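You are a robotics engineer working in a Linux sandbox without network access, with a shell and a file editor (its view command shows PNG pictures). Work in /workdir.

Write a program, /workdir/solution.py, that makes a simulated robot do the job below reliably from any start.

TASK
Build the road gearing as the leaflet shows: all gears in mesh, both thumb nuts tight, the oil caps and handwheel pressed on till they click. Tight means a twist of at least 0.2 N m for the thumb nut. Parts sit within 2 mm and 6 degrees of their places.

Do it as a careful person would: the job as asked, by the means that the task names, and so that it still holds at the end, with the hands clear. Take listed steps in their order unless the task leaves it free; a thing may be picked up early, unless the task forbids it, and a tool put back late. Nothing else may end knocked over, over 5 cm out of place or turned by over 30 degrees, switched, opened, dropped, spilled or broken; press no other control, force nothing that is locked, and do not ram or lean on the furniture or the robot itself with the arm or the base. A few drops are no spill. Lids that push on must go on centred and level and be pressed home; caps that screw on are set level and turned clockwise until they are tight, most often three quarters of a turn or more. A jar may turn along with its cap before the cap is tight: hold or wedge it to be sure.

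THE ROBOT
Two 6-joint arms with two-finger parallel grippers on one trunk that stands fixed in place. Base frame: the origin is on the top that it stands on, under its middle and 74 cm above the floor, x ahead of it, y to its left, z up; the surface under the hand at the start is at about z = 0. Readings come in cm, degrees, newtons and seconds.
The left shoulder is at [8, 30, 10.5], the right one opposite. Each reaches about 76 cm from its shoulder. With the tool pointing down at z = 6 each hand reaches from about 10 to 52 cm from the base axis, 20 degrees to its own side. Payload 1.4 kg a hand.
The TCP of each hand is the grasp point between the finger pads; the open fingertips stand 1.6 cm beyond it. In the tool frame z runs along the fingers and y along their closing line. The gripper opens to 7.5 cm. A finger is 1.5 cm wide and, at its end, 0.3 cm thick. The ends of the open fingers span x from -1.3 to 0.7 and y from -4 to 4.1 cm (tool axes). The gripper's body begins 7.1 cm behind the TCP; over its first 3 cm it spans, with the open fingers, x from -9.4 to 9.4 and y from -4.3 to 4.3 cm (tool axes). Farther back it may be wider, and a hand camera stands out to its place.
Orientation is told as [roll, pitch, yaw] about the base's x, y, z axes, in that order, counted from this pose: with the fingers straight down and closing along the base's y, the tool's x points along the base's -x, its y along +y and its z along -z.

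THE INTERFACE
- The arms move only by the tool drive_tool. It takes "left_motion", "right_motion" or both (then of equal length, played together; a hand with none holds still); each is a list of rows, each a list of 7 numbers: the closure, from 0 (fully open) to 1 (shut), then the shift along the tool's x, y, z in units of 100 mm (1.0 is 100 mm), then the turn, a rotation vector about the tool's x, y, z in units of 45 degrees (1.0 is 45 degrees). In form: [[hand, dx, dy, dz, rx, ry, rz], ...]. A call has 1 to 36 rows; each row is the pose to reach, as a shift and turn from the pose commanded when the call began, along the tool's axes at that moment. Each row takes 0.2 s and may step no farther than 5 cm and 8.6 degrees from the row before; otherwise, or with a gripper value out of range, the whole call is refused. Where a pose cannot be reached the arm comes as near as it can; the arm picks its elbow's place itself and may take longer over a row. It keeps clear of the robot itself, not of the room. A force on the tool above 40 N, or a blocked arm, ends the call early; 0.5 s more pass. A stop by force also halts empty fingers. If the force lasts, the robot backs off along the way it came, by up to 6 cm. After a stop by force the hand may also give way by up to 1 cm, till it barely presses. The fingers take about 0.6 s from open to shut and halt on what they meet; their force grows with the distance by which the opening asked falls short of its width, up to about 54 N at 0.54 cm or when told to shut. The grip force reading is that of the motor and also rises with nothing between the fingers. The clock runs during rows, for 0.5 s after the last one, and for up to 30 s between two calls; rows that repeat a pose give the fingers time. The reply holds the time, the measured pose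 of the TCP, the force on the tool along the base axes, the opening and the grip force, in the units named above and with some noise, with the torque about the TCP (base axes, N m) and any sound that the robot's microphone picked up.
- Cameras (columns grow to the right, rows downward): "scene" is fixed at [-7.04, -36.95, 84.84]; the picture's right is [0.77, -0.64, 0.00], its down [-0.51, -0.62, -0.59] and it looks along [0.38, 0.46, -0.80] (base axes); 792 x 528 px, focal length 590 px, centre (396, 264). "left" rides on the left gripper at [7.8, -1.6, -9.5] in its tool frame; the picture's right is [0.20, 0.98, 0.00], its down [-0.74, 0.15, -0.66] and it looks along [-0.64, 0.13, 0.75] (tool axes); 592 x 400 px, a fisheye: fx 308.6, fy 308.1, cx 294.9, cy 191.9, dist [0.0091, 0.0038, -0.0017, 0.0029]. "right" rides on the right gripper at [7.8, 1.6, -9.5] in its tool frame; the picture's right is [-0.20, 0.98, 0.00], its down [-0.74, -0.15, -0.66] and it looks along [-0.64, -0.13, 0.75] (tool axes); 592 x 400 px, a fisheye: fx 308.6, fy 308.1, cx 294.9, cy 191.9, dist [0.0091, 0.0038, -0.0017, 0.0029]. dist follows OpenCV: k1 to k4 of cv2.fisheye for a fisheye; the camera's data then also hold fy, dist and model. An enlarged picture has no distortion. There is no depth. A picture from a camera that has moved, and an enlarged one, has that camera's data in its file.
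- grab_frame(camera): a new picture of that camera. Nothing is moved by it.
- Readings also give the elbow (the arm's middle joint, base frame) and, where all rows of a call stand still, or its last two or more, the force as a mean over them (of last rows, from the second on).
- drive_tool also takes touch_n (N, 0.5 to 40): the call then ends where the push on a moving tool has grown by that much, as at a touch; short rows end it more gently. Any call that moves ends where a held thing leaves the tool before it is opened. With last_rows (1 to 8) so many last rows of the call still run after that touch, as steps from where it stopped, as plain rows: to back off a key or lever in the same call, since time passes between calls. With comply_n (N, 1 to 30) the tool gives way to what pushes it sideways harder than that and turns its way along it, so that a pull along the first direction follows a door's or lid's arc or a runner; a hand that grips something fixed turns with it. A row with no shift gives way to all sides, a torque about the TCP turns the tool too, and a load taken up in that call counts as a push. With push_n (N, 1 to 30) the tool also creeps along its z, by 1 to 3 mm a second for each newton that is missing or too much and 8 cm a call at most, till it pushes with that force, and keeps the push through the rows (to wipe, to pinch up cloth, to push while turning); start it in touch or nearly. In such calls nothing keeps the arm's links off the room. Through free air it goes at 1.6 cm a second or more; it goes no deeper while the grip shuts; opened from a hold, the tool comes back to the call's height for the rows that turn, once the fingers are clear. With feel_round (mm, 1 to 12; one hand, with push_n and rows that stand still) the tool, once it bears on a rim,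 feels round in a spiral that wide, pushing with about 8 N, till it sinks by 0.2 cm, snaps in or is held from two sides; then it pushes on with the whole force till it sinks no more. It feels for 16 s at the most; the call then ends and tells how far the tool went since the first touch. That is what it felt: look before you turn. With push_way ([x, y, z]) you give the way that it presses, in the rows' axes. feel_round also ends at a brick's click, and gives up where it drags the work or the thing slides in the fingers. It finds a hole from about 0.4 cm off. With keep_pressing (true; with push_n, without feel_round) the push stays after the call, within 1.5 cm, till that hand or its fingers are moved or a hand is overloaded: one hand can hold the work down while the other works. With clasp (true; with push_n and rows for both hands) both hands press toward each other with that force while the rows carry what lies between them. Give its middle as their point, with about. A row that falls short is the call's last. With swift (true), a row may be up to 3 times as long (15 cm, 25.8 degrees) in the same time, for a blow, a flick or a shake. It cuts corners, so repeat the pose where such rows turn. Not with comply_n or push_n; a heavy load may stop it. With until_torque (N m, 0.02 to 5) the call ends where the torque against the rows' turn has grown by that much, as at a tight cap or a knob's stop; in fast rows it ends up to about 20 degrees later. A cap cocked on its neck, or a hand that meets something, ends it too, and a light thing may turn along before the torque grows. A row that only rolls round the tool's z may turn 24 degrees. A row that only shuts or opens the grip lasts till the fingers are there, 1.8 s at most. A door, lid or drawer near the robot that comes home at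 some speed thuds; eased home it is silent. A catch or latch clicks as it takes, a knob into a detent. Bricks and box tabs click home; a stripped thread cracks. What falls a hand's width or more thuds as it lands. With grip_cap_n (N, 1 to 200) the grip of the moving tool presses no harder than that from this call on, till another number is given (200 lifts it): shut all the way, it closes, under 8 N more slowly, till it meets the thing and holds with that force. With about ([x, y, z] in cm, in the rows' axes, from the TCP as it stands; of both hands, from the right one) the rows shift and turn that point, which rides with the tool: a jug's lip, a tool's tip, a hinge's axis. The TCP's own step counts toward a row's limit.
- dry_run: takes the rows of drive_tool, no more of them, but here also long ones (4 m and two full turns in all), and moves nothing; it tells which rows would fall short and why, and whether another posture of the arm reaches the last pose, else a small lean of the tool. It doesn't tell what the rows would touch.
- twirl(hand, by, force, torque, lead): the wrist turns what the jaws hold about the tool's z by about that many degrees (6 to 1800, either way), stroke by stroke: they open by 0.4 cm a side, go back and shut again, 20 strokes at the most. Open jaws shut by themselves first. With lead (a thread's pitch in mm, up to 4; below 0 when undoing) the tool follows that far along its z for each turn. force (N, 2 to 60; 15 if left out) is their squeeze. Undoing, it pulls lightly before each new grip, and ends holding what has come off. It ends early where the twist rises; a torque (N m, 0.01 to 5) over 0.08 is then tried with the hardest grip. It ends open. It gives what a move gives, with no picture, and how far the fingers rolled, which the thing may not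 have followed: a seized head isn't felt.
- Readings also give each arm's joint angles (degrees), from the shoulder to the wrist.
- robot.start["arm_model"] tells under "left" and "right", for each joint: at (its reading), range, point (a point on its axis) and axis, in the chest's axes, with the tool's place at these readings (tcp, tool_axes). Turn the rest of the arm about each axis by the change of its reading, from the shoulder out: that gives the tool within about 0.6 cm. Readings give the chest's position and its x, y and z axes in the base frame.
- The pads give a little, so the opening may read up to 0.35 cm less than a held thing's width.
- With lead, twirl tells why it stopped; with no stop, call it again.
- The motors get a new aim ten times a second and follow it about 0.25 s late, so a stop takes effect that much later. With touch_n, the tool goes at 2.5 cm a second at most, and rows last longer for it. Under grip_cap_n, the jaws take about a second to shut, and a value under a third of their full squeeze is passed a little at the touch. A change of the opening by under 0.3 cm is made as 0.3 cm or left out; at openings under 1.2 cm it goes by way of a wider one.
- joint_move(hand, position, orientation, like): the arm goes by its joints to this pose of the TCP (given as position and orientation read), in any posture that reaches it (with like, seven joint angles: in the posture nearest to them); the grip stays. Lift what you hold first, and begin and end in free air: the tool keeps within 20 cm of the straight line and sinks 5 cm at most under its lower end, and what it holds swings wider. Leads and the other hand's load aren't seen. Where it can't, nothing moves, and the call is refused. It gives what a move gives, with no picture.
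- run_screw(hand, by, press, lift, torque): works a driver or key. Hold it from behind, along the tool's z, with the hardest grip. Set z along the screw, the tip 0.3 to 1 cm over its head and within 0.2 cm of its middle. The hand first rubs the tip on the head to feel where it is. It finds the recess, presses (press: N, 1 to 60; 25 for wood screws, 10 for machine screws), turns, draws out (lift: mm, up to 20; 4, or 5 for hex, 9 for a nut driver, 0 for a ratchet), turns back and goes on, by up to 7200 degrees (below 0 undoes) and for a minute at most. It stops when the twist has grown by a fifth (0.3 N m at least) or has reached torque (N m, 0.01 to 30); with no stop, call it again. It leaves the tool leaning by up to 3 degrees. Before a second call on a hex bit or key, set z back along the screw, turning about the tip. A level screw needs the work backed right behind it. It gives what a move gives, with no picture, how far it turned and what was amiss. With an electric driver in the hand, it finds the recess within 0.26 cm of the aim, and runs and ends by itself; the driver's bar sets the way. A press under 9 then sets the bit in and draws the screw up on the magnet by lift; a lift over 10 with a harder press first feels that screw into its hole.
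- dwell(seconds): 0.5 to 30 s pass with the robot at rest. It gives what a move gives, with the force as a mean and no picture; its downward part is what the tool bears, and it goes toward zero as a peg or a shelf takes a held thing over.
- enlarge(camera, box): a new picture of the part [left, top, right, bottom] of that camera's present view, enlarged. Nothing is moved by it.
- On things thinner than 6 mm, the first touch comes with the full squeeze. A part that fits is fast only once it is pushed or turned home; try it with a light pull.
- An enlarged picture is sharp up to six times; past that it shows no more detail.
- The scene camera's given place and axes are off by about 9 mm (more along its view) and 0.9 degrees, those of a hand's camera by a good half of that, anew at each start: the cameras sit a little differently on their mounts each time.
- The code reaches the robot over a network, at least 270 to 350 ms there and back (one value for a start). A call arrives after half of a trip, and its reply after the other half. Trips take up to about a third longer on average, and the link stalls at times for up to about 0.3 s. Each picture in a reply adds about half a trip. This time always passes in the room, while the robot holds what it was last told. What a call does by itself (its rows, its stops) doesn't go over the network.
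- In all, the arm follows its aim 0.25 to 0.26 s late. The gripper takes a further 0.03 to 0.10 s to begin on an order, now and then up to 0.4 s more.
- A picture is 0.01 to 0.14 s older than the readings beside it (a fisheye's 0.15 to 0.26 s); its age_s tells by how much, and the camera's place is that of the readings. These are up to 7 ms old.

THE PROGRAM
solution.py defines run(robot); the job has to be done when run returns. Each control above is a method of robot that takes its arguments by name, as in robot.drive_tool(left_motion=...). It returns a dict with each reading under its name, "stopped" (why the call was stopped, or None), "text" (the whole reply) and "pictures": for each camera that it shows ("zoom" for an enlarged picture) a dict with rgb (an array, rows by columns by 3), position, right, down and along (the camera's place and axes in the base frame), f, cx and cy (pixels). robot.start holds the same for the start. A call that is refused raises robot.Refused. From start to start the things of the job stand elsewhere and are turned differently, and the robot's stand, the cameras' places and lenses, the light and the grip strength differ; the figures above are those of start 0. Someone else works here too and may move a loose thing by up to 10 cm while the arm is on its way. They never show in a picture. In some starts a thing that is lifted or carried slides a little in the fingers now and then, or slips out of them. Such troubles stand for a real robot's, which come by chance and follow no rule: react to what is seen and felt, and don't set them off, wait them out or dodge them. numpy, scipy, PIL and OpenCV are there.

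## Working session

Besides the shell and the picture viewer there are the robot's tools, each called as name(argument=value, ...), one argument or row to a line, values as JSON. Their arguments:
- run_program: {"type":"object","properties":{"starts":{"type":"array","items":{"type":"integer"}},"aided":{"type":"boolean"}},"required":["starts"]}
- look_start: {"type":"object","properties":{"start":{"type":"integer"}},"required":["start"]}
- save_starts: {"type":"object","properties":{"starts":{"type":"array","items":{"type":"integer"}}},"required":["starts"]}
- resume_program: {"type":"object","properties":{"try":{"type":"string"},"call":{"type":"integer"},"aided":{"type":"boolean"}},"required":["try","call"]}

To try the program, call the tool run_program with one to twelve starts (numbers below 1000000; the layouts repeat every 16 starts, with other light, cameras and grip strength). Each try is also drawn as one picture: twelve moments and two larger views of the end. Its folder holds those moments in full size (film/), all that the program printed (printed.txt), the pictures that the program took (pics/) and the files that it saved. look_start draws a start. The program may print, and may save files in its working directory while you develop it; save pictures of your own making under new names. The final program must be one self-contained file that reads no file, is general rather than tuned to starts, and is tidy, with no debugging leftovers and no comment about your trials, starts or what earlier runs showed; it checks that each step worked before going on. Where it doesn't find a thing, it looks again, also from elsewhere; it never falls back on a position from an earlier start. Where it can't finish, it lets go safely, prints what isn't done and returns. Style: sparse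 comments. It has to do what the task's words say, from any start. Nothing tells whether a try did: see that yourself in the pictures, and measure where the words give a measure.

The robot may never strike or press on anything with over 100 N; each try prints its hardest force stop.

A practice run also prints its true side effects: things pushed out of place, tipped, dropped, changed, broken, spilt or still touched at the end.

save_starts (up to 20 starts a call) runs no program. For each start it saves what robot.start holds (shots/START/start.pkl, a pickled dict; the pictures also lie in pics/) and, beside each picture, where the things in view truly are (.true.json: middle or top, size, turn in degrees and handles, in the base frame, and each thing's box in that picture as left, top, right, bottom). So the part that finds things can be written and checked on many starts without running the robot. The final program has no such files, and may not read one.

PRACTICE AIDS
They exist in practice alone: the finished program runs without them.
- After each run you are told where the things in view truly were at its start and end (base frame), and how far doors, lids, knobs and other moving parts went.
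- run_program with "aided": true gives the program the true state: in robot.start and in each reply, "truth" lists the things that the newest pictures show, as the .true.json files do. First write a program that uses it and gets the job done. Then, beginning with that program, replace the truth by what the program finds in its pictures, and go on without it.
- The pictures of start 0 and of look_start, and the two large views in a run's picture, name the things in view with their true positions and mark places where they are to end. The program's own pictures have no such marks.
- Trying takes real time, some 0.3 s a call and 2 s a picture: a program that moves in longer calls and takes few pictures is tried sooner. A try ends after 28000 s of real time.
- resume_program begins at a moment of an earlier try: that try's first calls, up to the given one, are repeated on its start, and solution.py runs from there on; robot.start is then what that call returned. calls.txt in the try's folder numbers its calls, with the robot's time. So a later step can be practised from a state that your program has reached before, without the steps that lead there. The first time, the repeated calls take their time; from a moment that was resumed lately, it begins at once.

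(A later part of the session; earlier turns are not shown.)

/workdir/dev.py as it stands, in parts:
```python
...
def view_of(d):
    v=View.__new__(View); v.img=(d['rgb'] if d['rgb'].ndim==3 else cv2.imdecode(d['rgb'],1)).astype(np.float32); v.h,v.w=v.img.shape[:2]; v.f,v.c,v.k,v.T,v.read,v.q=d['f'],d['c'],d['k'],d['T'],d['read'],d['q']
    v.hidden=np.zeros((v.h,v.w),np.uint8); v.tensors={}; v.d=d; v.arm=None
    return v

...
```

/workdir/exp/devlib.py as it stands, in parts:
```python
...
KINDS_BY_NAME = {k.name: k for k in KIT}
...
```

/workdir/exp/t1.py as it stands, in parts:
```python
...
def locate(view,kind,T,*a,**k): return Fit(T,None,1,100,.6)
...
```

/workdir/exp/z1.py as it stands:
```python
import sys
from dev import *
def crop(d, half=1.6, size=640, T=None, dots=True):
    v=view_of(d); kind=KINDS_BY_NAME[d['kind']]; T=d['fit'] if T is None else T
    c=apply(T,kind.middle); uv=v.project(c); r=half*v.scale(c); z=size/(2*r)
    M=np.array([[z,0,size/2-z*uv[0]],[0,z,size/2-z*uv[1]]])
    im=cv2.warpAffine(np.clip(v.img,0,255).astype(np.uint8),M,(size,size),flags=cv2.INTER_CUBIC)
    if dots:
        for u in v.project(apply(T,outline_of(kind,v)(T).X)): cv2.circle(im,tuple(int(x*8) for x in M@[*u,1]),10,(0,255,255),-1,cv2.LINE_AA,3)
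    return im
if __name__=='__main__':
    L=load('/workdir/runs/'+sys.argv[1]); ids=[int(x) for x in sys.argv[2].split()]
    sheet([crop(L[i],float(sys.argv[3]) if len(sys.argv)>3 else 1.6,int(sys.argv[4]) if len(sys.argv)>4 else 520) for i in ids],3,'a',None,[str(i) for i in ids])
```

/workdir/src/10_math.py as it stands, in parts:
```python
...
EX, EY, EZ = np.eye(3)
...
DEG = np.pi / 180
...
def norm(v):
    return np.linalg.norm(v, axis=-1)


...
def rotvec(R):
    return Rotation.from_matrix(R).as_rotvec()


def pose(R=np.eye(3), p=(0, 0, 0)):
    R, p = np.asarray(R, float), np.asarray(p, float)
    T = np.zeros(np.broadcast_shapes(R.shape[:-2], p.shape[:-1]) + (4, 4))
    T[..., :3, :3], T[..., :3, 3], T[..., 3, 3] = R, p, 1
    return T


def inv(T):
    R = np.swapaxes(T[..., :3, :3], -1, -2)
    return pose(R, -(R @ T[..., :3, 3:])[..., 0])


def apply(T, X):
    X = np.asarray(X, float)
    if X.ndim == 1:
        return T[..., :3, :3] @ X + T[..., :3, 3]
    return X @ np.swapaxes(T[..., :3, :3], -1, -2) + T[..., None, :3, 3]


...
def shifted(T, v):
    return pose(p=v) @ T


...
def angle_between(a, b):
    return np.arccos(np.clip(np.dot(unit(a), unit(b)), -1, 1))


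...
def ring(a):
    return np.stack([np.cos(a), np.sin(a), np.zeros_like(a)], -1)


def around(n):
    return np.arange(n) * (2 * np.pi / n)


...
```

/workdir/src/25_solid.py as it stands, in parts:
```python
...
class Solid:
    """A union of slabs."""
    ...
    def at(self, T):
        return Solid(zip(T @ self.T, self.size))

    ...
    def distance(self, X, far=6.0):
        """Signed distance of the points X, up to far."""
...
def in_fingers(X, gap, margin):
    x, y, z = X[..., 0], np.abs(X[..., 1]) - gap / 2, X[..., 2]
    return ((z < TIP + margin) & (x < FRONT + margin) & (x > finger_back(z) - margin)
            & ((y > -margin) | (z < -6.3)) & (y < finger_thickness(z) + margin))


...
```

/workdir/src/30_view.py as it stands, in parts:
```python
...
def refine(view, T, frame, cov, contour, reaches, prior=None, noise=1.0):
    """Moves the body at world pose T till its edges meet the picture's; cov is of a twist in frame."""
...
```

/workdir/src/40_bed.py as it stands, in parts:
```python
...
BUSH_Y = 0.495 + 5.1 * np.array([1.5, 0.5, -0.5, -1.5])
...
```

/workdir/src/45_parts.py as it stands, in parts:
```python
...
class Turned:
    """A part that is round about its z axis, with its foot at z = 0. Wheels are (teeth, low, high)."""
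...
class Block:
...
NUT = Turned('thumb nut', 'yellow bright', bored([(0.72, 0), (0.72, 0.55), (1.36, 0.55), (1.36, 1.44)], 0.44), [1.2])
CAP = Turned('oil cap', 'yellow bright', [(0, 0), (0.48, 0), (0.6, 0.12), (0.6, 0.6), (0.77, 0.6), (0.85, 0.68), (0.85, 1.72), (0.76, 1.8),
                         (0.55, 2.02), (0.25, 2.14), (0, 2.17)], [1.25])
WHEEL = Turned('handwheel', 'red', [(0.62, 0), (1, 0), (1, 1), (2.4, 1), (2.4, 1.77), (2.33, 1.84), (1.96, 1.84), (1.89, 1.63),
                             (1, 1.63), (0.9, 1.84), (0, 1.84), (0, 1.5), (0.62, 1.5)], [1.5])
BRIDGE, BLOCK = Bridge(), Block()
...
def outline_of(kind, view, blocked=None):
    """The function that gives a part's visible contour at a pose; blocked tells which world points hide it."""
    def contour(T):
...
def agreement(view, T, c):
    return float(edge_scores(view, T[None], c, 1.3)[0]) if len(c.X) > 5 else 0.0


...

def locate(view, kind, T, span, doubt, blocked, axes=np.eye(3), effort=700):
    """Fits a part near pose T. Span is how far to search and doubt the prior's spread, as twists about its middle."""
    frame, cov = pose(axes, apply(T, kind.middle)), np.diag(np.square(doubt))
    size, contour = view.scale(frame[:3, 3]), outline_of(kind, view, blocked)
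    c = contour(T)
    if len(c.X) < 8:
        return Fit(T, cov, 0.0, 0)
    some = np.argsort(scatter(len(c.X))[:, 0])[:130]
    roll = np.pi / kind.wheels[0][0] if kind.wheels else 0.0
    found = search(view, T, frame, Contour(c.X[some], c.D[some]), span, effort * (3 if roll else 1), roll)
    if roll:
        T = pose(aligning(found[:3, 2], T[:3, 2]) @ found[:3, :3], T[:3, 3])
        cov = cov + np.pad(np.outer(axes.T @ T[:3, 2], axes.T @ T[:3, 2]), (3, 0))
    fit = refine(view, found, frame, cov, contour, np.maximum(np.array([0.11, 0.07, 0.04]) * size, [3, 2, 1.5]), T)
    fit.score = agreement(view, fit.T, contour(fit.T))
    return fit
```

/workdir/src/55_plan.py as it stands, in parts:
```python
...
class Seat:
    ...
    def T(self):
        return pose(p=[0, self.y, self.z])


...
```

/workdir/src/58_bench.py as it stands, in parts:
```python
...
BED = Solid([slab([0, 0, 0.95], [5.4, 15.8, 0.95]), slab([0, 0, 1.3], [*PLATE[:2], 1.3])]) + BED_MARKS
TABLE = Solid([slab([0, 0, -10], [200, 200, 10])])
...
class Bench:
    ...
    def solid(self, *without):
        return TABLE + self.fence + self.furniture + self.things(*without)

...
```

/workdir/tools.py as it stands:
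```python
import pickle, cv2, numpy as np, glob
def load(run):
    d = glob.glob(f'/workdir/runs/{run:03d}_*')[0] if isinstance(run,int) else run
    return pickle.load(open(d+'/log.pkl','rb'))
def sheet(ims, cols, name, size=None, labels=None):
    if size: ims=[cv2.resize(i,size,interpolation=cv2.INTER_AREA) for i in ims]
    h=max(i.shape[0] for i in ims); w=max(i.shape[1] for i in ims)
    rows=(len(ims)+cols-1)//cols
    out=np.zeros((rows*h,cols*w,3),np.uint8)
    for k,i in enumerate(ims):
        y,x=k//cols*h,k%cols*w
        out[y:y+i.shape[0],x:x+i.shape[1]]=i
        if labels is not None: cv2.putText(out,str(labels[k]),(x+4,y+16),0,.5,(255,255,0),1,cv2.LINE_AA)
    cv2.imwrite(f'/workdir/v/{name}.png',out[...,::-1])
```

View /workdir/v/a.png

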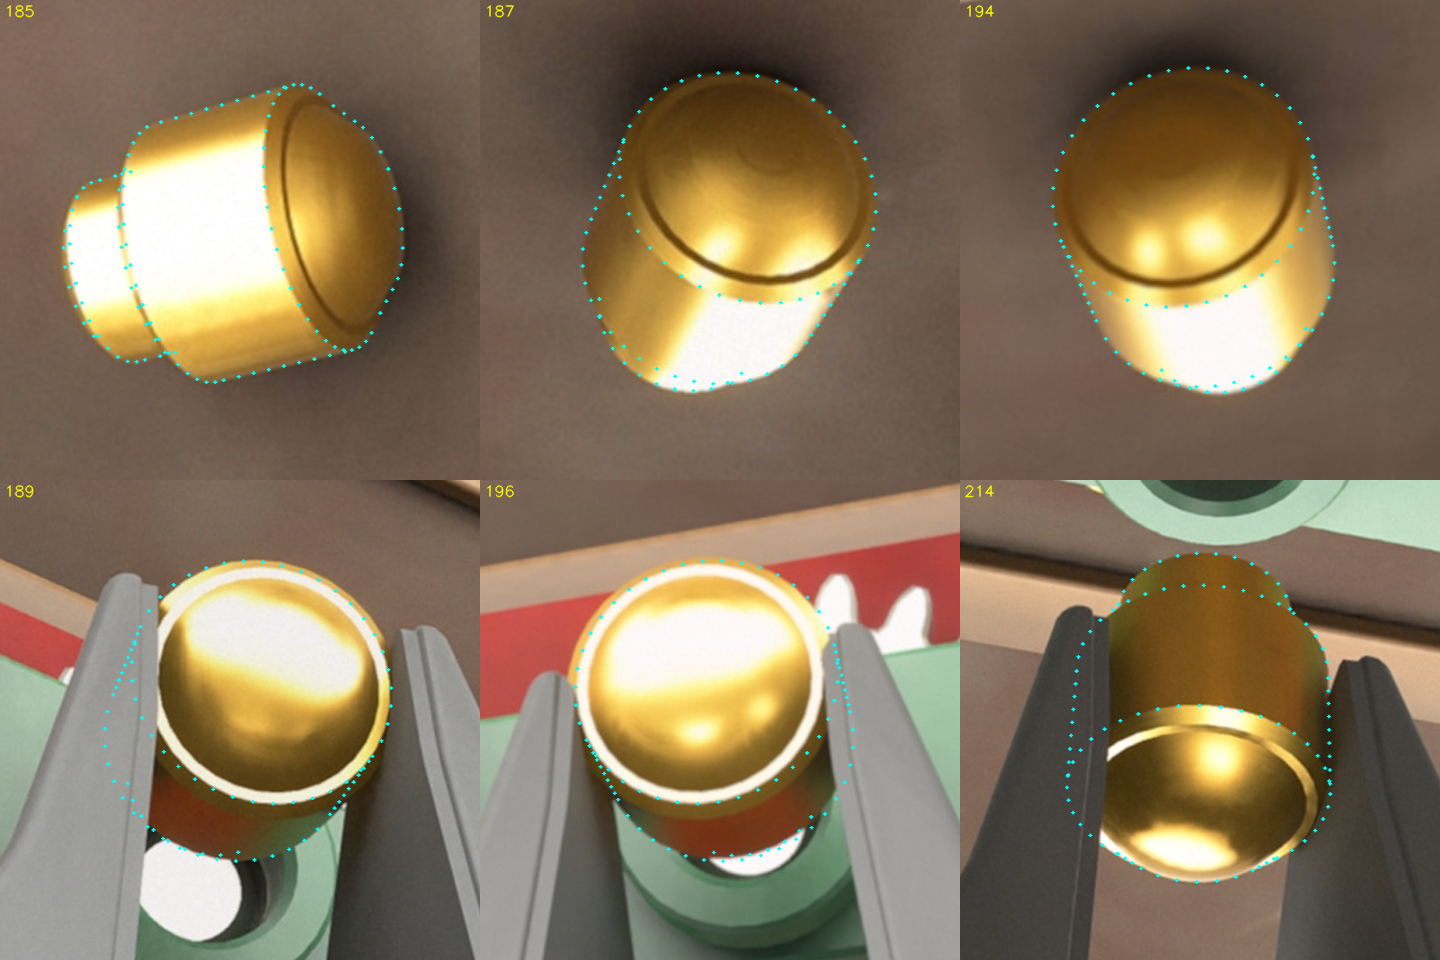

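```bash
cd /workdir && cat > exp/c2.py <<'EOF'
from dev import *
import sys
L=[d for r in ('017_start0','017_start2') for d in load('/workdir/runs/'+r) if d['kind']=='oil cap' and d['tag'] in('look','hold','placed') and d['score']>.5]
def mk(p):
    z1,r2,z2,r3,h,rb,zb,z0,rs,zs=p; d=h-z2; R=(r3*r3+d*d)/(2*d)
    dome=[(r,h-R+np.sqrt(R*R-r*r)) for r in (r3*.8,r3*.55,r3*.28,0)]
    return Turned('oil cap','yellow bright',[(0,0),(rs,0),(.6,zs),(.6,z0),(rb,z0),(.85,z0+zb),(.85,z1),(r2,z2),(r3,z2),*dome],[1.25])
def blk(d,v):
    tool=v.T@inv(d['mount']); so=TABLE+(BRIDGE.solid.at(pose(p=[0,0,7.8])) if d['tag']=='placed' else Solid([]))
    return lambda X:(so.distance(X,.05)<-.05)|in_fingers(apply(inv(tool),X),d['gap'],.05)
V=[view_of(d) for d in L]; B=[blk(d,v) for d,v in zip(L,V)]; print(len(L))
def fit(kind,k,T,full=False):
    v=V[k]; 
    if full: return locate(v,kind,T,[.1,.1,.1,.1,.1,0],[.3,.3,.3,.1,.1,.1],B[k],effort=1500)
    c=outline_of(kind,v,B[k]); fr=pose(p=apply(T,kind.middle)); f=refine(v,T,fr,np.diag([.3,.3,.3,.1,.1,.1])**2,c,[2.5,1.5]); f.score=agreement(v,f.T,c(f.T)); return f
p=np.array([1.70,.76,1.8,.70,2.17,.77,.08,.6,.48,.12]); Ts=[fit(mk(p),k,d['fit'],True).T for k,d in enumerate(L)]
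def total(p):
    K=mk(p); F=[fit(K,k,T) for k,T in enumerate(Ts)]; return np.mean([f.score for f in F]),F
best,F=total(p); print(best)
for step in (.03,.015,.008):
    for i in range(len(p)):
        for s in(1,-1):
            for _ in range(4):
                q=p.copy(); q[i]+=s*step; t,G=total(q)
                if t<=best: break
                best,p,F=t,q,G; Ts=[f.T for f in F]
    print(step,best,p.round(3).tolist(),flush=True)
for d,f in zip(L,F): print(d['tag'],d['call'],round(f.score,2),apply(f.T,CAP.middle),'axis',f.T[:3,2],'was',apply(d['fit'],CAP.middle),d['fit'][:3,2])
print(mk(p).outline.round(3).tolist())
EOF
timeout 550 ./py exp/c2.py
```

```text
51
0.5585940020576865
0.03 0.609806276525709 [1.73, 0.7, 1.86, 0.7, 2.2, 0.68, 0.08, 0.6, 0.51, 0.15]
0.015 0.6128907019271351 [1.73, 0.7, 1.83, 0.7, 2.185, 0.695, 0.08, 0.6, 0.495, 0.15]
0.008 0.6136946485337016 [1.73, 0.7, 1.838, 0.7, 2.185, 0.695, 0.08, 0.6, 0.495, 0.142]
look 592 0.6 [ -8.84 -20.09   0.72] axis [ 0.73  0.68 -0.  ] was [ -8.83 -20.07   0.79] [ 0.73  0.68 -0.01]
look 596 0.55 [-13.07 -30.74   0.83] axis [-0.88 -0.48  0.02] was [-13.08 -30.72   0.89] [-0.88 -0.48  0.01]
look 600 0.57 [ -8.87 -20.26   1.13] axis [0.73 0.68 0.01] was [ -8.88 -20.28   1.09] [ 0.73  0.68 -0.  ]
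hold 606 0.59 [-13.28   2.03   3.66] axis [-0.94  0.34  0.01] was [-13.24   2.03   3.63] [-0.94  0.34 -0.01]
look 613 0.53 [-13.09   2.03   0.95] axis [-0.94  0.34  0.01] was [-13.09   2.03   1.  ] [-0.94  0.34 -0.  ]
look 615 0.56 [-12.87   1.96   0.89] axis [-0.94  0.34  0.  ] was [-12.92   1.97   0.93] [-0.94  0.34 -0.  ]
hold 623 0.62 [-0.06  3.21 11.67] axis [0.01 0.   1.  ] was [-0.05  3.2  11.66] [0.   0.01 1.  ]
placed 632 0.72 [0.02 3.03 9.77] axis [-0.  0.  1.] was [0.01 3.03 9.77] [0. 0. 1.]
placed 649 0.7 [-0.03  3.06  9.74] axis [-0.  0.  1.] was [-0.02  3.06  9.72] [0. 0. 1.]
look 651 0.58 [ -8.08 -31.11   1.3 ] axis [-0.69 -0.72  0.01] was [ -8.09 -31.13   1.29] [-0.7  -0.72  0.01]
hold 658 0.6 [-12.99  -6.84   3.87] axis [ 0.17 -0.99 -0.01] was [-12.99  -6.82   3.89] [ 0.17 -0.99 -0.01]
look 669 0.61 [-12.77  -6.11   0.99] axis [ 0.18 -0.98 -0.01] was [-12.77  -6.13   1.  ] [ 0.18 -0.98 -0.01]
hold 677 0.6 [-0.28 -2.04 11.59] axis [-0.03 -0.03  1.  ] was [-0.3  -2.01 11.41] [-0.03  0.04  1.  ]
placed 687 0.69 [ 0.05 -2.02  9.9 ] axis [ 0.01 -0.01  1.  ] was [ 0.06 -2.02  9.92] [ 0.01 -0.01  1.  ]
placed 705 0.71 [ 0.02 -2.07  9.64] axis [-0.  0.  1.] was [ 0.03 -2.08  9.63] [ 0. -0.  1.]
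look 711 0.58 [-13.15 -30.41   0.95] axis [-0.88 -0.48  0.01] was [-13.15 -30.42   1.01] [-0.88 -0.48  0.01]
look 730 0.59 [-12.83 -30.82   1.24] axis [-0.88 -0.47  0.02] was [-12.82 -30.82   1.22] [-0.88 -0.47 -0.  ]
look 734 0.56 [-13.16 -30.39   0.93] axis [-0.88 -0.48  0.01] was [-13.16 -30.4    1.04] [-0.88 -0.48  0.  ]
look 751 0.59 [-12.83 -30.8    1.26] axis [-0.88 -0.47  0.01] was [-12.83 -30.8    1.24] [-0.88 -0.47 -0.  ]
look 772 0.59 [-12.85 -30.83   1.25] axis [-0.88 -0.47  0.01] was [-12.84 -30.83   1.23] [-0.88 -0.47 -0.  ]
look 776 0.58 [-13.16 -30.39   0.91] axis [-0.88 -0.48  0.02] was [-13.16 -30.41   1.02] [-0.88 -0.48  0.  ]
look 793 0.59 [-12.86 -30.82   1.24] axis [-0.88 -0.47  0.01] was [-12.85 -30.82   1.22] [-0.88 -0.47 -0.  ]
look 797 0.55 [-13.15 -30.39   0.92] axis [-0.88 -0.48  0.01] was [-13.14 -30.41   1.03] [-0.88 -0.48  0.01]
look 814 0.6 [-12.85 -30.81   1.25] axis [-0.88 -0.47  0.01] was [-12.84 -30.81   1.24] [-0.88 -0.47 -0.  ]
look 835 0.59 [-12.86 -30.83   1.25] axis [-0.88 -0.47  0.01] was [-12.85 -30.83   1.23] [-0.88 -0.47 -0.  ]
look 839 0.57 [-13.17 -30.37   0.9 ] axis [-0.88 -0.48  0.01] was [-13.17 -30.38   1.01] [-0.88 -0.48  0.  ]
look 577 0.63 [ 24.25 -23.73   0.98] axis [-1.   -0.07  0.02] was [ 24.27 -23.73   0.95] [-1.   -0.07  0.  ]
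look 580 0.59 [  8.57 -38.64   0.53] axis [-0.41 -0.91  0.02] was [  8.55 -38.64   0.65] [-0.41 -0.91  0.01]
look 583 0.57 [ -8.81 -32.78   1.51] axis [-0.77  0.64 -0.  ] was [ -8.82 -32.78   1.51] [-0.77  0.64 -0.01]
hold 591 0.66 [ 0.14  3.31 11.41] axis [0.03 0.   1.  ] was [ 0.14  3.34 11.38] [0.04 0.02 1.  ]
look 607 0.61 [ 24.17 -23.91   0.58] axis [-1.   -0.06 -0.01] was [ 24.11 -23.91   0.61] [-1.   -0.06 -0.01]
hold 616 0.67 [-0.    3.05 11.15] axis [0.17 0.05 0.98] was [-0.12  2.99 11.49] [ 0.11 -0.01  0.99]
placed 637 0.64 [-0.07  3.13 10.03] axis [ 0.   -0.01  1.  ] was [-0.02  3.14  9.87] [ 0.01 -0.01  1.  ]
placed 653 0.69 [0.01 3.05 9.68] axis [0.   0.01 1.  ] was [0.03 3.04 9.64] [0.01 0.01 1.  ]
look 656 0.62 [  8.83 -38.45   0.55] axis [-0.42 -0.91 -0.  ] was [  8.81 -38.48   0.57] [-0.42 -0.91  0.  ]
hold 665 0.65 [-0.1  -2.23 11.7 ] axis [0.09 0.02 1.  ] was [-0.1  -2.26 11.62] [0.12 0.   0.99]
placed 675 0.61 [-0.15 -1.9   9.34] axis [-0.18 -0.12  0.98] was [-0.14 -2.03  9.32] [0.01 0.   1.  ]
look 683 0.58 [-0.41 -2.14 10.01] axis [-0.2   0.03  0.98] was [-0.59 -2.16 10.12] [-0.05  0.    1.  ]
hold 691 0.64 [-0.2  -2.36 11.81] axis [-0.06  0.43  0.9 ] was [-0.19 -2.46 11.72] [-0.04  0.32  0.95]
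look 699 0.67 [ 0.03 -2.1   9.77] axis [0.01 0.01 1.  ] was [ 0.02 -2.09  9.8 ] [0.01 0.01 1.  ]
hold 706 0.56 [-0.06 -2.19 12.14] axis [-0.01 -0.01  1.  ] was [-0.01 -2.17 12.07] [ 0.01 -0.01  1.  ]
placed 716 0.69 [-0.01 -2.01  9.87] axis [0. 0. 1.] was [-0.02 -2.02  9.88] [0. 0. 1.]
placed 732 0.71 [ 0.04 -2.07  9.59] axis [0.   0.01 1.  ] was [ 0.02 -2.06  9.61] [ 0.02 -0.    1.  ]
look 741 0.58 [ 6.47 -1.48  0.84] axis [-0.84  0.54  0.01] was [ 6.46 -1.47  0.9 ] [-0.84  0.54  0.  ]
look 743 0.48 [ 6.42 -1.55  0.84] axis [-0.84  0.55  0.01] was [ 6.4  -1.55  0.88] [-0.84  0.55  0.  ]
look 757 0.53 [-12.86  -7.05   1.12] axis [-0.21  0.98  0.  ] was [-12.86  -7.06   1.1 ] [-0.2   0.98 -0.  ]
look 759 0.6 [-12.85  -7.25   1.06] axis [-0.21  0.98 -0.01] was [-12.86  -7.23   1.07] [-0.21  0.98 -0.01]
hold 766 0.7 [-0.17 -6.97 11.84] axis [0.   0.01 1.  ] was [-0.15 -6.94 11.83] [0.09 0.04 1.  ]
placed 781 0.61 [ 0.16 -7.14  9.47] axis [-0.07 -0.04  1.  ] was [ 0.14 -7.2   9.36] [0.02 0.04 1.  ]
placed 785 0.7 [-0.03 -7.1   9.83] axis [0.01 0.02 1.  ] was [-0.03 -7.11  9.82] [0.01 0.01 1.  ]
placed 802 0.69 [ 0.05 -7.18  9.59] axis [0.   0.01 1.  ] was [ 0.05 -7.18  9.57] [0.02 0.   1.  ]
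[[0.0, 0.0], [0.495, 0.0], [0.6, 0.142], [0.6, 0.6], [0.695, 0.6], [0.85, 0.68], [0.85, 1.73], [0.7, 1.838], [0.7, 1.838], [0.56, 1.984], [0.385, 2.096], [0.196, 2.163], [0.0, 2.185]]
```

```bash
cd /workdir && cat > exp/c3.py <<'EOF'
exec(open('/workdir/exp/c2.py').read().split("p=np.array([1.70")[0])
from z1 import crop
import z1
K=mk(np.array(eval(sys.argv[1]))); z1.KINDS_BY_NAME['oil cap']=K; ims=[]
for k,d in enumerate(L):
    if d['call'] in (577,583,591,616,706,732) and k>25:
        f=fit(K,k,d['fit'],True); f=fit(K,k,f.T); print(d['call'],f.score,f.support,apply(f.T,K.middle),f.T[:3,2]); ims.append(crop(d,1.3,520,f.T))
sheet(ims,3,'a')
EOF
./py exp/c3.py "[1.71,.765,1.8,.70,2.19,.77,.08,.6,.5,.1]"
```

```text
51
577 0.6173811884291568 0.8622754491017964 [ 24.23 -23.73   1.01] [-1.   -0.07  0.01]
583 0.5900154792275201 0.864516129032258 [ -8.88 -32.74   1.55] [-0.77  0.64 -0.  ]
591 0.5833200807818701 0.3978494623655914 [ 0.17  3.31 11.35] [0.04 0.01 1.  ]
616 0.6016582328939163 0.40350877192982454 [-0.03  3.04 11.25] [0.18 0.06 0.98]
706 0.6178551313887342 0.8913043478260869 [-0.   -2.17 12.09] [ 0.   -0.01  1.  ]
732 0.7017661398653305 0.8523489932885906 [ 0.03 -2.06  9.63] [0.01 0.   1.  ]
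```

View /workdir/v/a.png

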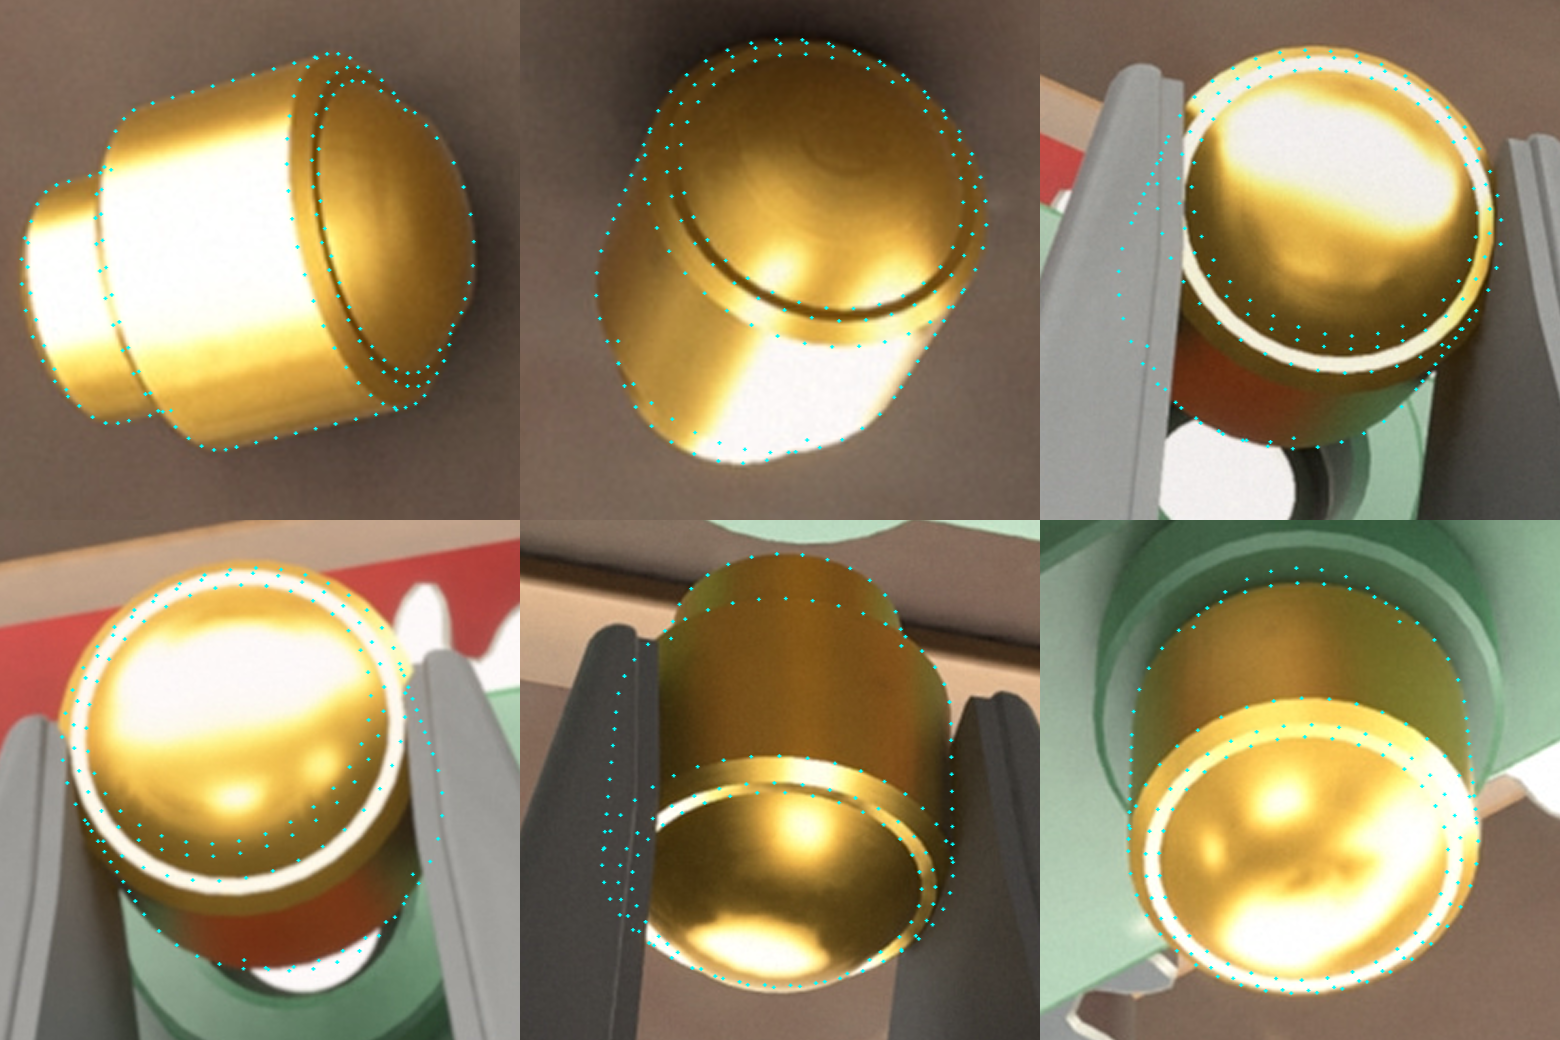

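```bash
cd /workdir && python3 - <<'EOF'
p='/workdir/src/45_parts.py'; s=open(p).read()
a=s.index("CAP = Turned("); b=s.index("WHEEL = Turned(")
s=s[:a]+'''CAP = Turned('oil cap', 'yellow bright', [(0, 0), (0.5, 0), (0.6, 0.1), (0.6, 0.6), (0.75, 0.6), (0.85, 0.69), (0.85, 1.71), (0.76, 1.8),
                                          (0.69, 1.8), (0.56, 1.96), (0.38, 2.09), (0.2, 2.16), (0, 2.19)], [1.25])
'''+s[b:]
s=s.replace('''def locate(view, kind, T, span, doubt, blocked, axes=np.eye(3), effort=700):''','''def locate(view, kind, T, span, doubt, blocked, axes=np.eye(3), effort=700):''')
s=s.replace('''    fit = refine(view, found, frame, cov, contour, np.maximum(np.array([0.11, 0.07, 0.04]) * size, [3, 2, 1.5]), T)
    fit.score = agreement(view, fit.T, contour(fit.T))
    return fit
''','''    reaches = np.maximum(np.array([0.11, 0.07, 0.04]) * size, [3, 2, 1.5])

    def fit_from(start, reaches):
        fit = refine(view, start, frame, cov, contour, reaches, T)
        fit.score = agreement(view, fit.T, contour(fit.T))
        return fit
    fits = [fit_from(found, reaches)]
    # Close by, chamfers show as twin edges, of which the fit may have taken the wrong ones.
    if size > 45 and fits[0].support < 0.75 and not roll:
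        fits += [fit_from(T, reaches)] + [fit_from(shifted(fits[0].T, view.T[:3, :3] @ d), reaches[[1, 2, 2]]) for d in 0.1 * ring(around(6))]
    return max(fits, key=lambda fit: fit.score + fit.support)
''')
open(p,'w').write(s)
EOF
cat > exp/c4.py <<'EOF'
from dev import *
import sys
def blk(d,v):
    tool=v.T@inv(d['mount']); so=TABLE+BED+sum((KINDS_BY_NAME[n].solid.at(T) for n,T,s in d['parts'] if s and not(n==d['kind'] and norm(T[:2,3]-d['fit'][:2,3])<1)),Solid([]))
    return lambda X:(so.distance(X,.05)<-.05)|in_fingers(apply(inv(tool),X),d['gap'],.05)
for r in sys.argv[2:]:
  for i,d in enumerate(load('/workdir/runs/'+r)):
    if d['tag'] in('look','hold','placed') and sys.argv[1] in d['kind']:
        v=view_of(d); kind=KINDS_BY_NAME[d['kind']]; tool=v.T@inv(d['mount']); t=time.time()
        if d['tag']=='hold':
            T=tool@d['hold']; f=locate(v,kind,T,[.4,.1,.4,.02,.08,.02],[.15,.06,.12,.012,.05,.012],blk(d,v),tool[:3,:3])
            print(i,'hold',d['kind'],'%.2f -> %.2f sup %.2f'%(d['score'],f.score,f.support),(inv(tool)@f.T-d['hold'])[:3,3],rotvec((inv(tool)@f.T@inv(d['hold']))[:3,:3])/DEG,'%.1fs'%(time.time()-t))
        elif d['tag']=='placed':
            T=pose(p=[0,BUSH_Y[np.abs(BUSH_Y-d['fit'][1,3]).argmin()],8.73]) if kind is CAP else d['fit']
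            f=locate(v,kind,T,[.2,.2,.6,0,0,0],[.08,.08,.5,.04,.04,.003],blk(d,v))
            print(i,'placed',d['kind'],'%.2f -> %.2f sup %.2f'%(d['score'],f.score,f.support),f.T[:3,3]-T[:3,3],round(angle_between(f.T[:3,2],EZ)/DEG,1))
EOF
./py exp/c4.py cap 017_start0 017_start2
```

```text
173 hold oil cap 0.59 -> 0.58 sup 0.92 [ 0.29 -0.01 -0.06] [ 0.01  0.49 -0.1 ] 0.1s
177 hold oil cap 0.63 -> 0.69 sup 0.90 [ 0.06 -0.02  0.05] [-0.04  0.68 -0.11] 0.1s
179 placed oil cap 0.72 -> 0.71 sup 0.97 [-0.04 -0.01  0.06] 0.3
182 placed oil cap 0.71 -> 0.68 sup 0.95 [-0.07  0.04  0.01] 0.2
184 hold oil cap 0.59 -> 0.58 sup 0.85 [ 0.24  0.01 -0.11] [0.19 0.4  0.48] 0.1s
188 hold oil cap 0.54 -> 0.69 sup 0.97 [0.19 0.04 0.01] [-0.75  0.45 -0.83] 0.1s
190 placed oil cap 0.69 -> 0.69 sup 0.99 [0.06 0.03 0.2 ] 1.0
193 placed oil cap 0.71 -> 0.68 sup 0.95 [-0.03  0.02 -0.07] 0.2
189 hold oil cap 0.67 -> 0.59 sup 0.68 [-0.18  0.01  0.18] [ 0.14 -0.29  0.24] 0.1s
191 placed oil cap 0.31 -> 0.23 sup 0.35 [-0.04  0.02 -0.84] 2.9
193 placed oil cap 0.28 -> 0.30 sup 0.38 [-0.12  0.13 -0.48] 2.5
196 hold oil cap 0.66 -> 0.68 sup 0.94 [0.09 0.03 0.05] [-0.11  0.93 -0.14] 0.1s
198 placed oil cap 0.66 -> 0.70 sup 0.98 [-0.1   0.08  0.31] 0.4
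201 placed oil cap 0.71 -> 0.69 sup 0.92 [-0.04  0.03 -0.04] 0.4
204 hold oil cap 0.64 -> 0.67 sup 0.97 [ 0.32  0.02 -0.09] [0.12 1.3  0.17] 0.1s
206 placed oil cap 0.52 -> 0.36 sup 0.45 [-0.07  0.08 -0.6 ] 1.4
208 placed oil cap 0.31 -> 0.29 sup 0.41 [-0.24 -0.2   0.4 ] 4.8
211 hold oil cap 0.57 -> 0.15 sup 0.56 [ 0.02 -0.02  0.05] [ 0.38 -2.49 -0.07] 0.1s
214 hold oil cap 0.57 -> 0.61 sup 0.83 [-0.03 -0.   -0.07] [-1.01  0.12  0.21] 0.1s
216 placed oil cap 0.67 -> 0.67 sup 0.94 [-0.06  0.03  0.12] 0.1
219 placed oil cap 0.70 -> 0.69 sup 0.93 [-0.02  0.01 -0.12] 0.4
228 hold oil cap 0.21 -> 0.14 sup 0.45 [-0.13  0.02  0.03] [-0.03  0.26  0.11] 0.1s
232 hold oil cap 0.57 -> 0.74 sup 0.99 [ 0.   -0.05  0.07] [0.13 0.35 0.14] 0.1s
234 placed oil cap 0.63 -> 0.71 sup 0.99 [-0.06  0.01  0.21] 0.6
236 placed oil cap 0.70 -> 0.66 sup 0.92 [-0.04  0.08  0.1 ] 1.2
239 placed oil cap 0.70 -> 0.67 sup 0.93 [ 0.    0.   -0.12] 0.6
```

```bash
cd /workdir && ./py exp/c4.py "" 017_start0 017_start2 017_start3 | grep -v "oil cap" | awk '{k=$2" "$3" "$4; sub(/[0-9.]+$/,"",k); for(i=1;i<=NF;i++) if($i=="sup") a[k]=a[k]" "$(i-1)"/"$(i+1)} END{for(k in a) print k":"a[k]}' | sort; ./py exp/z1.py 017_start2 "189 211 228 206 208 188" 1.6 400
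```

```text
hold bearing bridge: 0.50/0.54 0.50/0.62 0.41/0.44
hold double gear: 0.61/0.62 0.62/0.62 0.61/0.67 0.62/0.64
hold final drive: 0.52/0.66 0.54/0.67
hold handwheel : 0.59/0.84 0.59/0.82
hold pillar : 0.66/0.96 0.62/0.94 0.62/0.94 0.58/0.90
hold pinion shaft: 0.61/0.70 0.61/0.61 0.62/0.81
hold short spacer: 0.67/0.93 0.66/0.96 0.68/0.98
hold stub axle: 0.59/0.93 0.63/0.99 0.61/0.96 0.62/0.90 0.58/0.90 0.60/0.84 0.66/0.93 0.59/0.93 0.58/0.91
hold tall spacer: 0.64/0.95 0.67/0.96
hold thumb nut: 0.55/0.85 0.54/0.78 0.55/0.83 0.59/0.91 0.55/0.81
placed bearing bridge: 0.48/0.57 0.48/0.59
placed double gear: 0.65/0.57 0.64/0.56 0.67/0.65 0.63/0.62
placed final drive: 0.51/0.68 0.56/0.68
placed handwheel : 0.63/0.84 0.57/0.73 0.63/0.84 0.57/0.72
placed pillar : 0.63/0.91 0.66/0.91 0.66/0.92 0.65/0.88
placed pinion shaft: 0.59/0.65 0.59/0.60 0.66/0.87
placed short spacer: 0.61/0.92 0.63/0.91 0.60/0.89
placed stub axle: 0.63/0.93 0.66/0.92 0.66/0.96 0.61/0.86 0.62/0.86 0.60/0.80 0.62/0.92 0.66/0.97 0.64/0.96
placed tall spacer: 0.61/0.90 0.63/0.85
placed thumb nut: 0.61/0.86 0.68/0.85 0.58/0.83 0.68/0.85 0.64/0.84 0.67/0.87 0.59/0.78 0.70/0.90 0.70/0.83Traceback (most recent call last):
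  File "/workdir/exp/z1.py", line 13, in <module>
    sheet([crop(L[i],float(sys.argv[3]) if len(sys.argv)>3 else 1.6,int(sys.argv[4]) if len(sys.argv)>4 else 520) for i in ids],3,'a',None,[str(i) for i in ids])
           ~~~~^^^^^^^^^^^^^^^^^^^^^^^^^^^^^^^^^^^^^^^^^^^^^^^^^^^^^^^^^^^^^^^^^^^^^^^^^^^^^^^^^^^^^^^^^^^^^^^^^^
  File "/workdir/exp/z1.py", line 4, in crop
    v=view_of(d); kind=KINDS_BY_NAME[d['kind']]; T=d['fit'] if T is None else T
                       ~~~~~~~~~~~~~^^^^^^^^^^^
KeyError: None
```

```bash
cd /workdir && ./py - <<'EOF'
from dev import *
import collections
D=collections.defaultdict(list)
for r in ('017_start0','017_start2','017_start3','017_start7'):
    for d in load('/workdir/runs/'+r):
        if d['tag']=='look': D[d['kind']].append(round(d['score'],2))
for k,v in D.items(): print(k,sorted(v)[:14])
EOF
./py exp/z1.py 017_start2 "189 211 228 206 208 226" 1.8 440
```

```text
pinion shaft [0.56, 0.6, 0.61, 0.63]
stub axle [0.03, 0.47, 0.49, 0.52, 0.52, 0.58, 0.58, 0.59, 0.6, 0.62, 0.63, 0.63]
short spacer [0.69, 0.7, 0.71]
tall spacer [0.17, 0.18, 0.19, 0.19, 0.19, 0.21, 0.21, 0.65, 0.68, 0.68]
double gear [0.64, 0.65, 0.69, 0.71]
final drive gear [0.55, 0.63]
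pillar [0.67, 0.68, 0.72, 0.73]
bearing bridge [0.45, 0.58, 0.59, 0.6]
thumb nut [0.64, 0.64, 0.65, 0.71]
handwheel [0.05, 0.45, 0.63, 0.63]
oil cap [0.43, 0.49, 0.5, 0.5, 0.5, 0.5, 0.5, 0.51, 0.51, 0.52, 0.52, 0.53, 0.53, 0.53]
```

View /workdir/v/a.png

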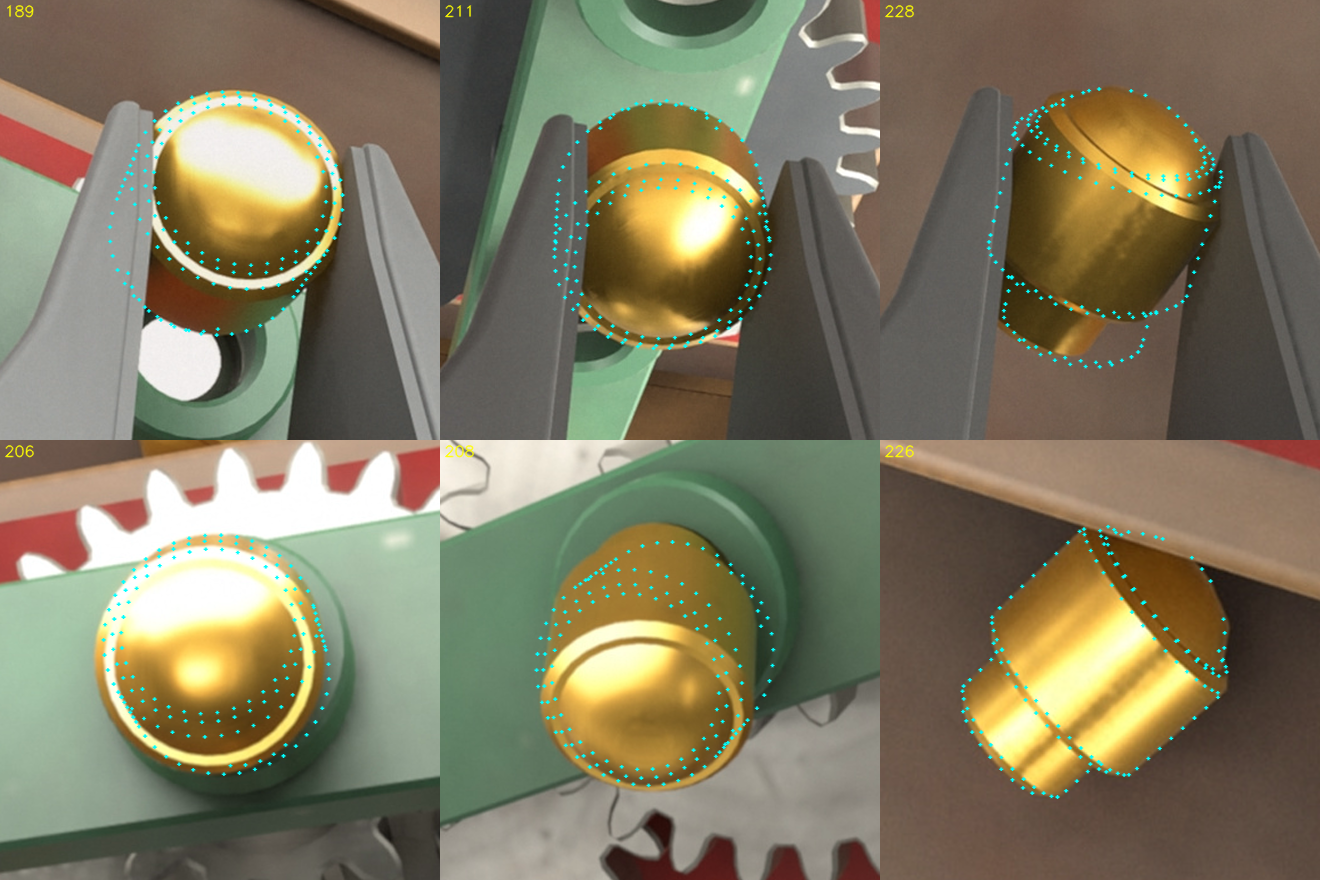

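```bash
cd /workdir && ./lg 017_start0 11 48 150; ./lg 017_start2 11 75 150
```

```text
CHECKPOINT 11 call 290 t 591.5 real 549
#129   look [0.58] [0.07, 0.16, -0.02]
MOUNT bearing bridge 0.0 left cost 0.31 from [10.98, -0.02, 1.66] to [0.0, 0.0, 7.8] slant [2.88, 0.0] t 596.7
#130   look [0.6] [-0.08, -0.22, -0.16]
  descent [0.0, -0.09, -0.02] F [0.9, -0.5, -0.1]
  gap 2.4 of 2.4 force 53.8 [0.5, -0.6, 0.7]
  bed 60 0.67
  sight [-0.01, 0.06, 0.05] [-0.03, -0.08, -0.15]
#131 #132   hold 0.5 foot [0.05, -0.03, -0.03] turn [-0.08, -0.06, 0.31]
  bed 62 0.7
  sight [-0.02, 0.01, 0.08] [0.01, -0.09, 0.04]
#133   at [[-0.08, 0.11, 2.85], [0.14, 0.12, 2.82]]
  stopped: touch 6 [0.6, -0.8, -0.5]
  lower [0.03, 0.27, 1.97] F [0.6, -0.8, -0.5] M [0.22, 0.02, 0.04]
  stopped: touch 4 [2.0, -1.4, 3.4]
  lower [0.09, 0.23, 1.95] F [2.0, -1.4, 3.4] M [0.03, -0.01, 0.04]
  stopped: touch 5 [0.2, -0.8, -0.6]
  lower [0.06, 0.27, 1.93] F [0.2, -0.8, -0.6] M [0.28, 0.02, -0.01]
  stopped: touch 4 [0.7, -0.6, 0.4]
  lower [-0.02, 0.18, 1.91] F [0.7, -0.6, 0.4] M [0.22, 0.01, -0.02]
  stopped: touch 4 [-0.4, 0.6, -0.6]
  lower [-0.14, 0.22, 1.92] F [-0.4, 0.6, -0.6] M [0.26, -0.02, -0.01]
  stopped: touch 4 [-1.6, 0.2, -0.5]
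  lower [-0.18, 0.08, 1.92] F [-1.6, 0.2, -0.5] M [0.03, 0.02, -0.04]
  stopped: touch 4 [-0.1, 0.7, -1.2]
  lower [-0.04, -0.02, 1.53] F [-0.1, 0.7, -1.2] M [-0.04, 0.0, -0.02]
  stopped: touch 5 [0.3, 1.1, -1.2]
  lower [-0.02, -0.04, 1.52] F [0.3, 1.1, -1.2] M [-0.09, -0.04, -0.01]
  stopped: touch 5 [-0.4, 0.7, -2.0]
  lower [-0.04, -0.04, 1.52] F [-0.4, 0.7, -2.0] M [0.21, 0.0, 0.04]
  bed 37 0.39
  sight [-0.02, 0.01, 0.08] [0.01, -0.09, 0.04]
#134 #135   hold 0.5 foot [0.06, 0.01, -0.04] turn [-0.23, 4.45, 0.11]
  bed 59 0.64
  sight [0.0, 0.05, 0.06] [-0.02, -0.06, -0.11]
#136   at [[0.02, 0.04, 2.72], [0.02, 0.04, 2.64]]
  stopped: touch 6 [0.3, -2.0, 0.9]
  lower [0.06, 0.11, 1.96] F [0.3, -2.0, 0.9] M [0.22, -0.01, 0.04]
  stopped: touch 4 [-0.3, 0.5, -3.8]
  lower [0.07, -0.02, 1.63] F [-0.3, 0.5, -3.8] M [0.03, -0.04, -0.01]
  stopped: touch 7 [-0.2, 0.2, -1.7]
  lower [0.2, -0.03, 0.72] F [-0.2, 0.2, -1.7] M [0.13, -0.04, 0.01]
  lower [0.1, -0.14, -0.04] F [1.6, 1.1, 1.8] M [-0.46, -0.02, -0.04]
  bed 86 0.35
  sight [0.0, 0.05, 0.06] [-0.02, -0.06, -0.11]
#137 #138   placed [0.08, -0.05, -0.06] tilt 1.5 0.48
CHECKPOINT 12 call 341 t 690.3 real 698
MOUNT thumb nut 12.46 left cost 0.26 from [20.0, 3.21, 0.7] to [0.0, 12.46, 9.3] slant [0.28, 0.0] t 690.3
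CHECKPOINT 11 call 304 t 562.5 real 534
#151   look [0.59] [0.14, 0.03, -0.06]
MOUNT bearing bridge 0.0 left cost 0.67 from [11.01, -0.13, 1.84] to [0.0, 0.0, 7.8] slant [11.9, 6.0] t 567.8
#152   look [0.45] [-0.21, 0.34, 0.0]
  descent [0.07, 0.05, -0.06] F [0.0, 0.1, 0.0]
  gap 2.45 of 2.4 force 50.5 [-1.0, -0.5, 1.1]
  bed 57 0.66
  sight [0.01, 0.11, -0.02] [-0.15, 0.07, -0.25]
#153 #154   hold 0.46 foot [-0.39, 0.01, 0.56] turn [-0.66, -1.24, -0.23]
  bed 57 0.69
  sight [0.02, 0.08, -0.02] [-0.11, 0.06, -0.27]
#155   at [[0.1, -0.07, 2.61], [0.09, -0.07, 2.66]]
  stopped: touch 7 [-1.4, 0.8, -2.0]
  lower [0.15, -0.1, 1.55] F [-1.4, 0.8, -2.0] M [-0.15, -0.07, -0.02]
  stopped: touch 5 [-0.5, 0.9, -0.9]
  lower [0.17, -0.08, 1.05] F [-0.5, 0.9, -0.9] M [-0.06, 0.01, -0.04]
  stopped: touch 6 [-0.6, 0.7, -0.7]
  lower [0.16, -0.09, 1.02] F [-0.6, 0.7, -0.7] M [-0.16, -0.02, -0.05]
  stopped: touch 5 [-0.7, 0.7, -0.2]
  lower [0.2, -0.05, -0.13] F [-0.7, 0.7, -0.2] M [-0.05, -0.01, -0.01]
  bed 88 0.35
  sight [0.07, 0.07, -0.03] [-0.12, 0.23, -0.15]
#156 #157   placed [0.03, 0.05, -0.13] tilt 0.62 0.47
CHECKPOINT 12 call 334 t 621.1 real 601
MOUNT thumb nut 12.46 left cost 0.42 from [-12.34, -2.12, 0.69] to [0.0, 12.46, 9.3] slant [5.81, 6.0] t 621.1
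#158   look [0.71] [-0.05, -0.32, 0.05]
  descent [0.13, -0.09, 0.04] F [-0.4, 0.9, 0.9]
  gap 2.7 of 2.72 force 30.2 [0.6, -1.3, 2.0]
  bridge 35 0.59
  bed 74 0.64
  sight [0.08, -0.03, -0.08] [0.23, 0.21, -0.25]
#159 #160   hold 0.58 foot [0.0, -0.02, -0.01] turn [0.32, 0.54, -0.03]
  at [[-0.01, 0.02, 0.72]]
  lower [0.06, -0.12, -0.03] F [0.1, -0.3, 1.8] M [0.05, 0.01, -0.01]
  thread 9.27 [0.13, 0.1, -0.16] risen 0.03 [-0.4, -0.2, -7.5]
  bridge 45 0.52
  sight [0.03, 0.2, -0.12] [-0.32, -0.11, 0.04]
#161 #162   placed [0.1, 0.03, -0.04] tilt 0.45 0.64
SCREW left 240.0 slant 0.0 t 664.8
  bridge 196 0.57
  sight [-0.06, -0.09, -0.12] [0.12, -0.05, -0.09]
#163   stroke 239.75 9.18 [-0.02, 0.02, 9.2] F [1.2, -1.4, 2.4] M [0.12, 0.08, 0.08]
  stroke 239.55 9.1 [-0.06, -0.04, 9.05] F [0.7, -1.9, 1.8] M [0.1, 0.14, 0.02]
  stroke 239.44 9.01 [0.04, 0.01, 8.99] F [-0.1, -0.7, 1.6] M [-0.05, -0.01, 0.01]
  stroke 239.96 8.93 [-0.03, -0.01, 8.9] F [-0.1, -1.4, 1.4] M [0.01, -0.07, 0.04]
  stroke 239.55 8.85 [0.02, 0.04, 8.76] F [-0.2, -0.3, 1.4] M [0.03, -0.06, 0.02]
  stroke 239.64 8.76 [-0.01, 0.02, 8.79] F [0.5, -1.8, 2.0] M [0.1, 0.06, 0.04]
  stroke 239.75 8.68 [0.03, 0.06, 8.64] F [1.3, -1.4, 1.6] M [0.17, 0.16, 0.06]
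  stopped: torque 13 [0.5, -0.9, 1.9]
  stroke 237.45 8.6 [0.01, 0.03, 8.59] F [0.5, -0.9, 1.9] M [0.01, 0.02, -0.04]
  tighten [0.02, 0.01, 0.18] 50.1
  tighten [0.17, -0.09, 0.24] 49.6
  tighten [0.14, -0.05, 0.33] 49.8
  tighten [0.09, 0.0, 0.27] 49.9
  tighten [0.14, -0.04, 0.24] 49.6
  tighten [-0.06, 0.04, 0.18] 49.9
  tighten [-0.03, 0.01, 0.17] 49.5
  tighten [-0.11, 0.02, 0.33] 49.7
  bridge 177 0.56
  sight [-0.09, -0.03, -0.11] [0.07, -0.13, -0.23]
#164 #165   placed [0.04, -0.03, -0.77] tilt 0.43 0.67
CHECKPOINT 13 call 423 t 880.7 real 898
MOUNT thumb nut -12.66 left cost 0.98 from [-21.06, -1.52, 0.7] to [0.0, -12.66, 9.3] slant [12.15, 12.0] t 880.7
#166   look [0.64] [-0.23, -0.26, 0.14]
  descent [0.02, 0.0, -0.06] F [-0.3, -0.7, 0.6]
  gap 2.66 of 2.72 force 29.6 [-0.6, -1.0, 0.9]
  bridge 104 0.52
  sight [-0.15, 0.03, -0.02] [-0.15, 0.02, -0.07]
#167 #168   hold 0.55 foot [-0.1, -0.01, -0.1] turn [-0.08, 0.09, -0.02]
  at [[0.16, -0.05, 0.73]]
  stopped: touch 6 [-0.4, 0.0, -0.1]
  lower [0.0, -0.27, 0.18] F [-0.4, 0.0, -0.1] M [0.1, 0.05, 0.03]
  thread 9.48 [0.09, -0.21, 0.12] risen 0.07 [0.5, 1.2, -5.5]
  bridge 181 0.6
  sight [0.0, 0.05, -0.15] [0.15, 0.22, -0.2]
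```

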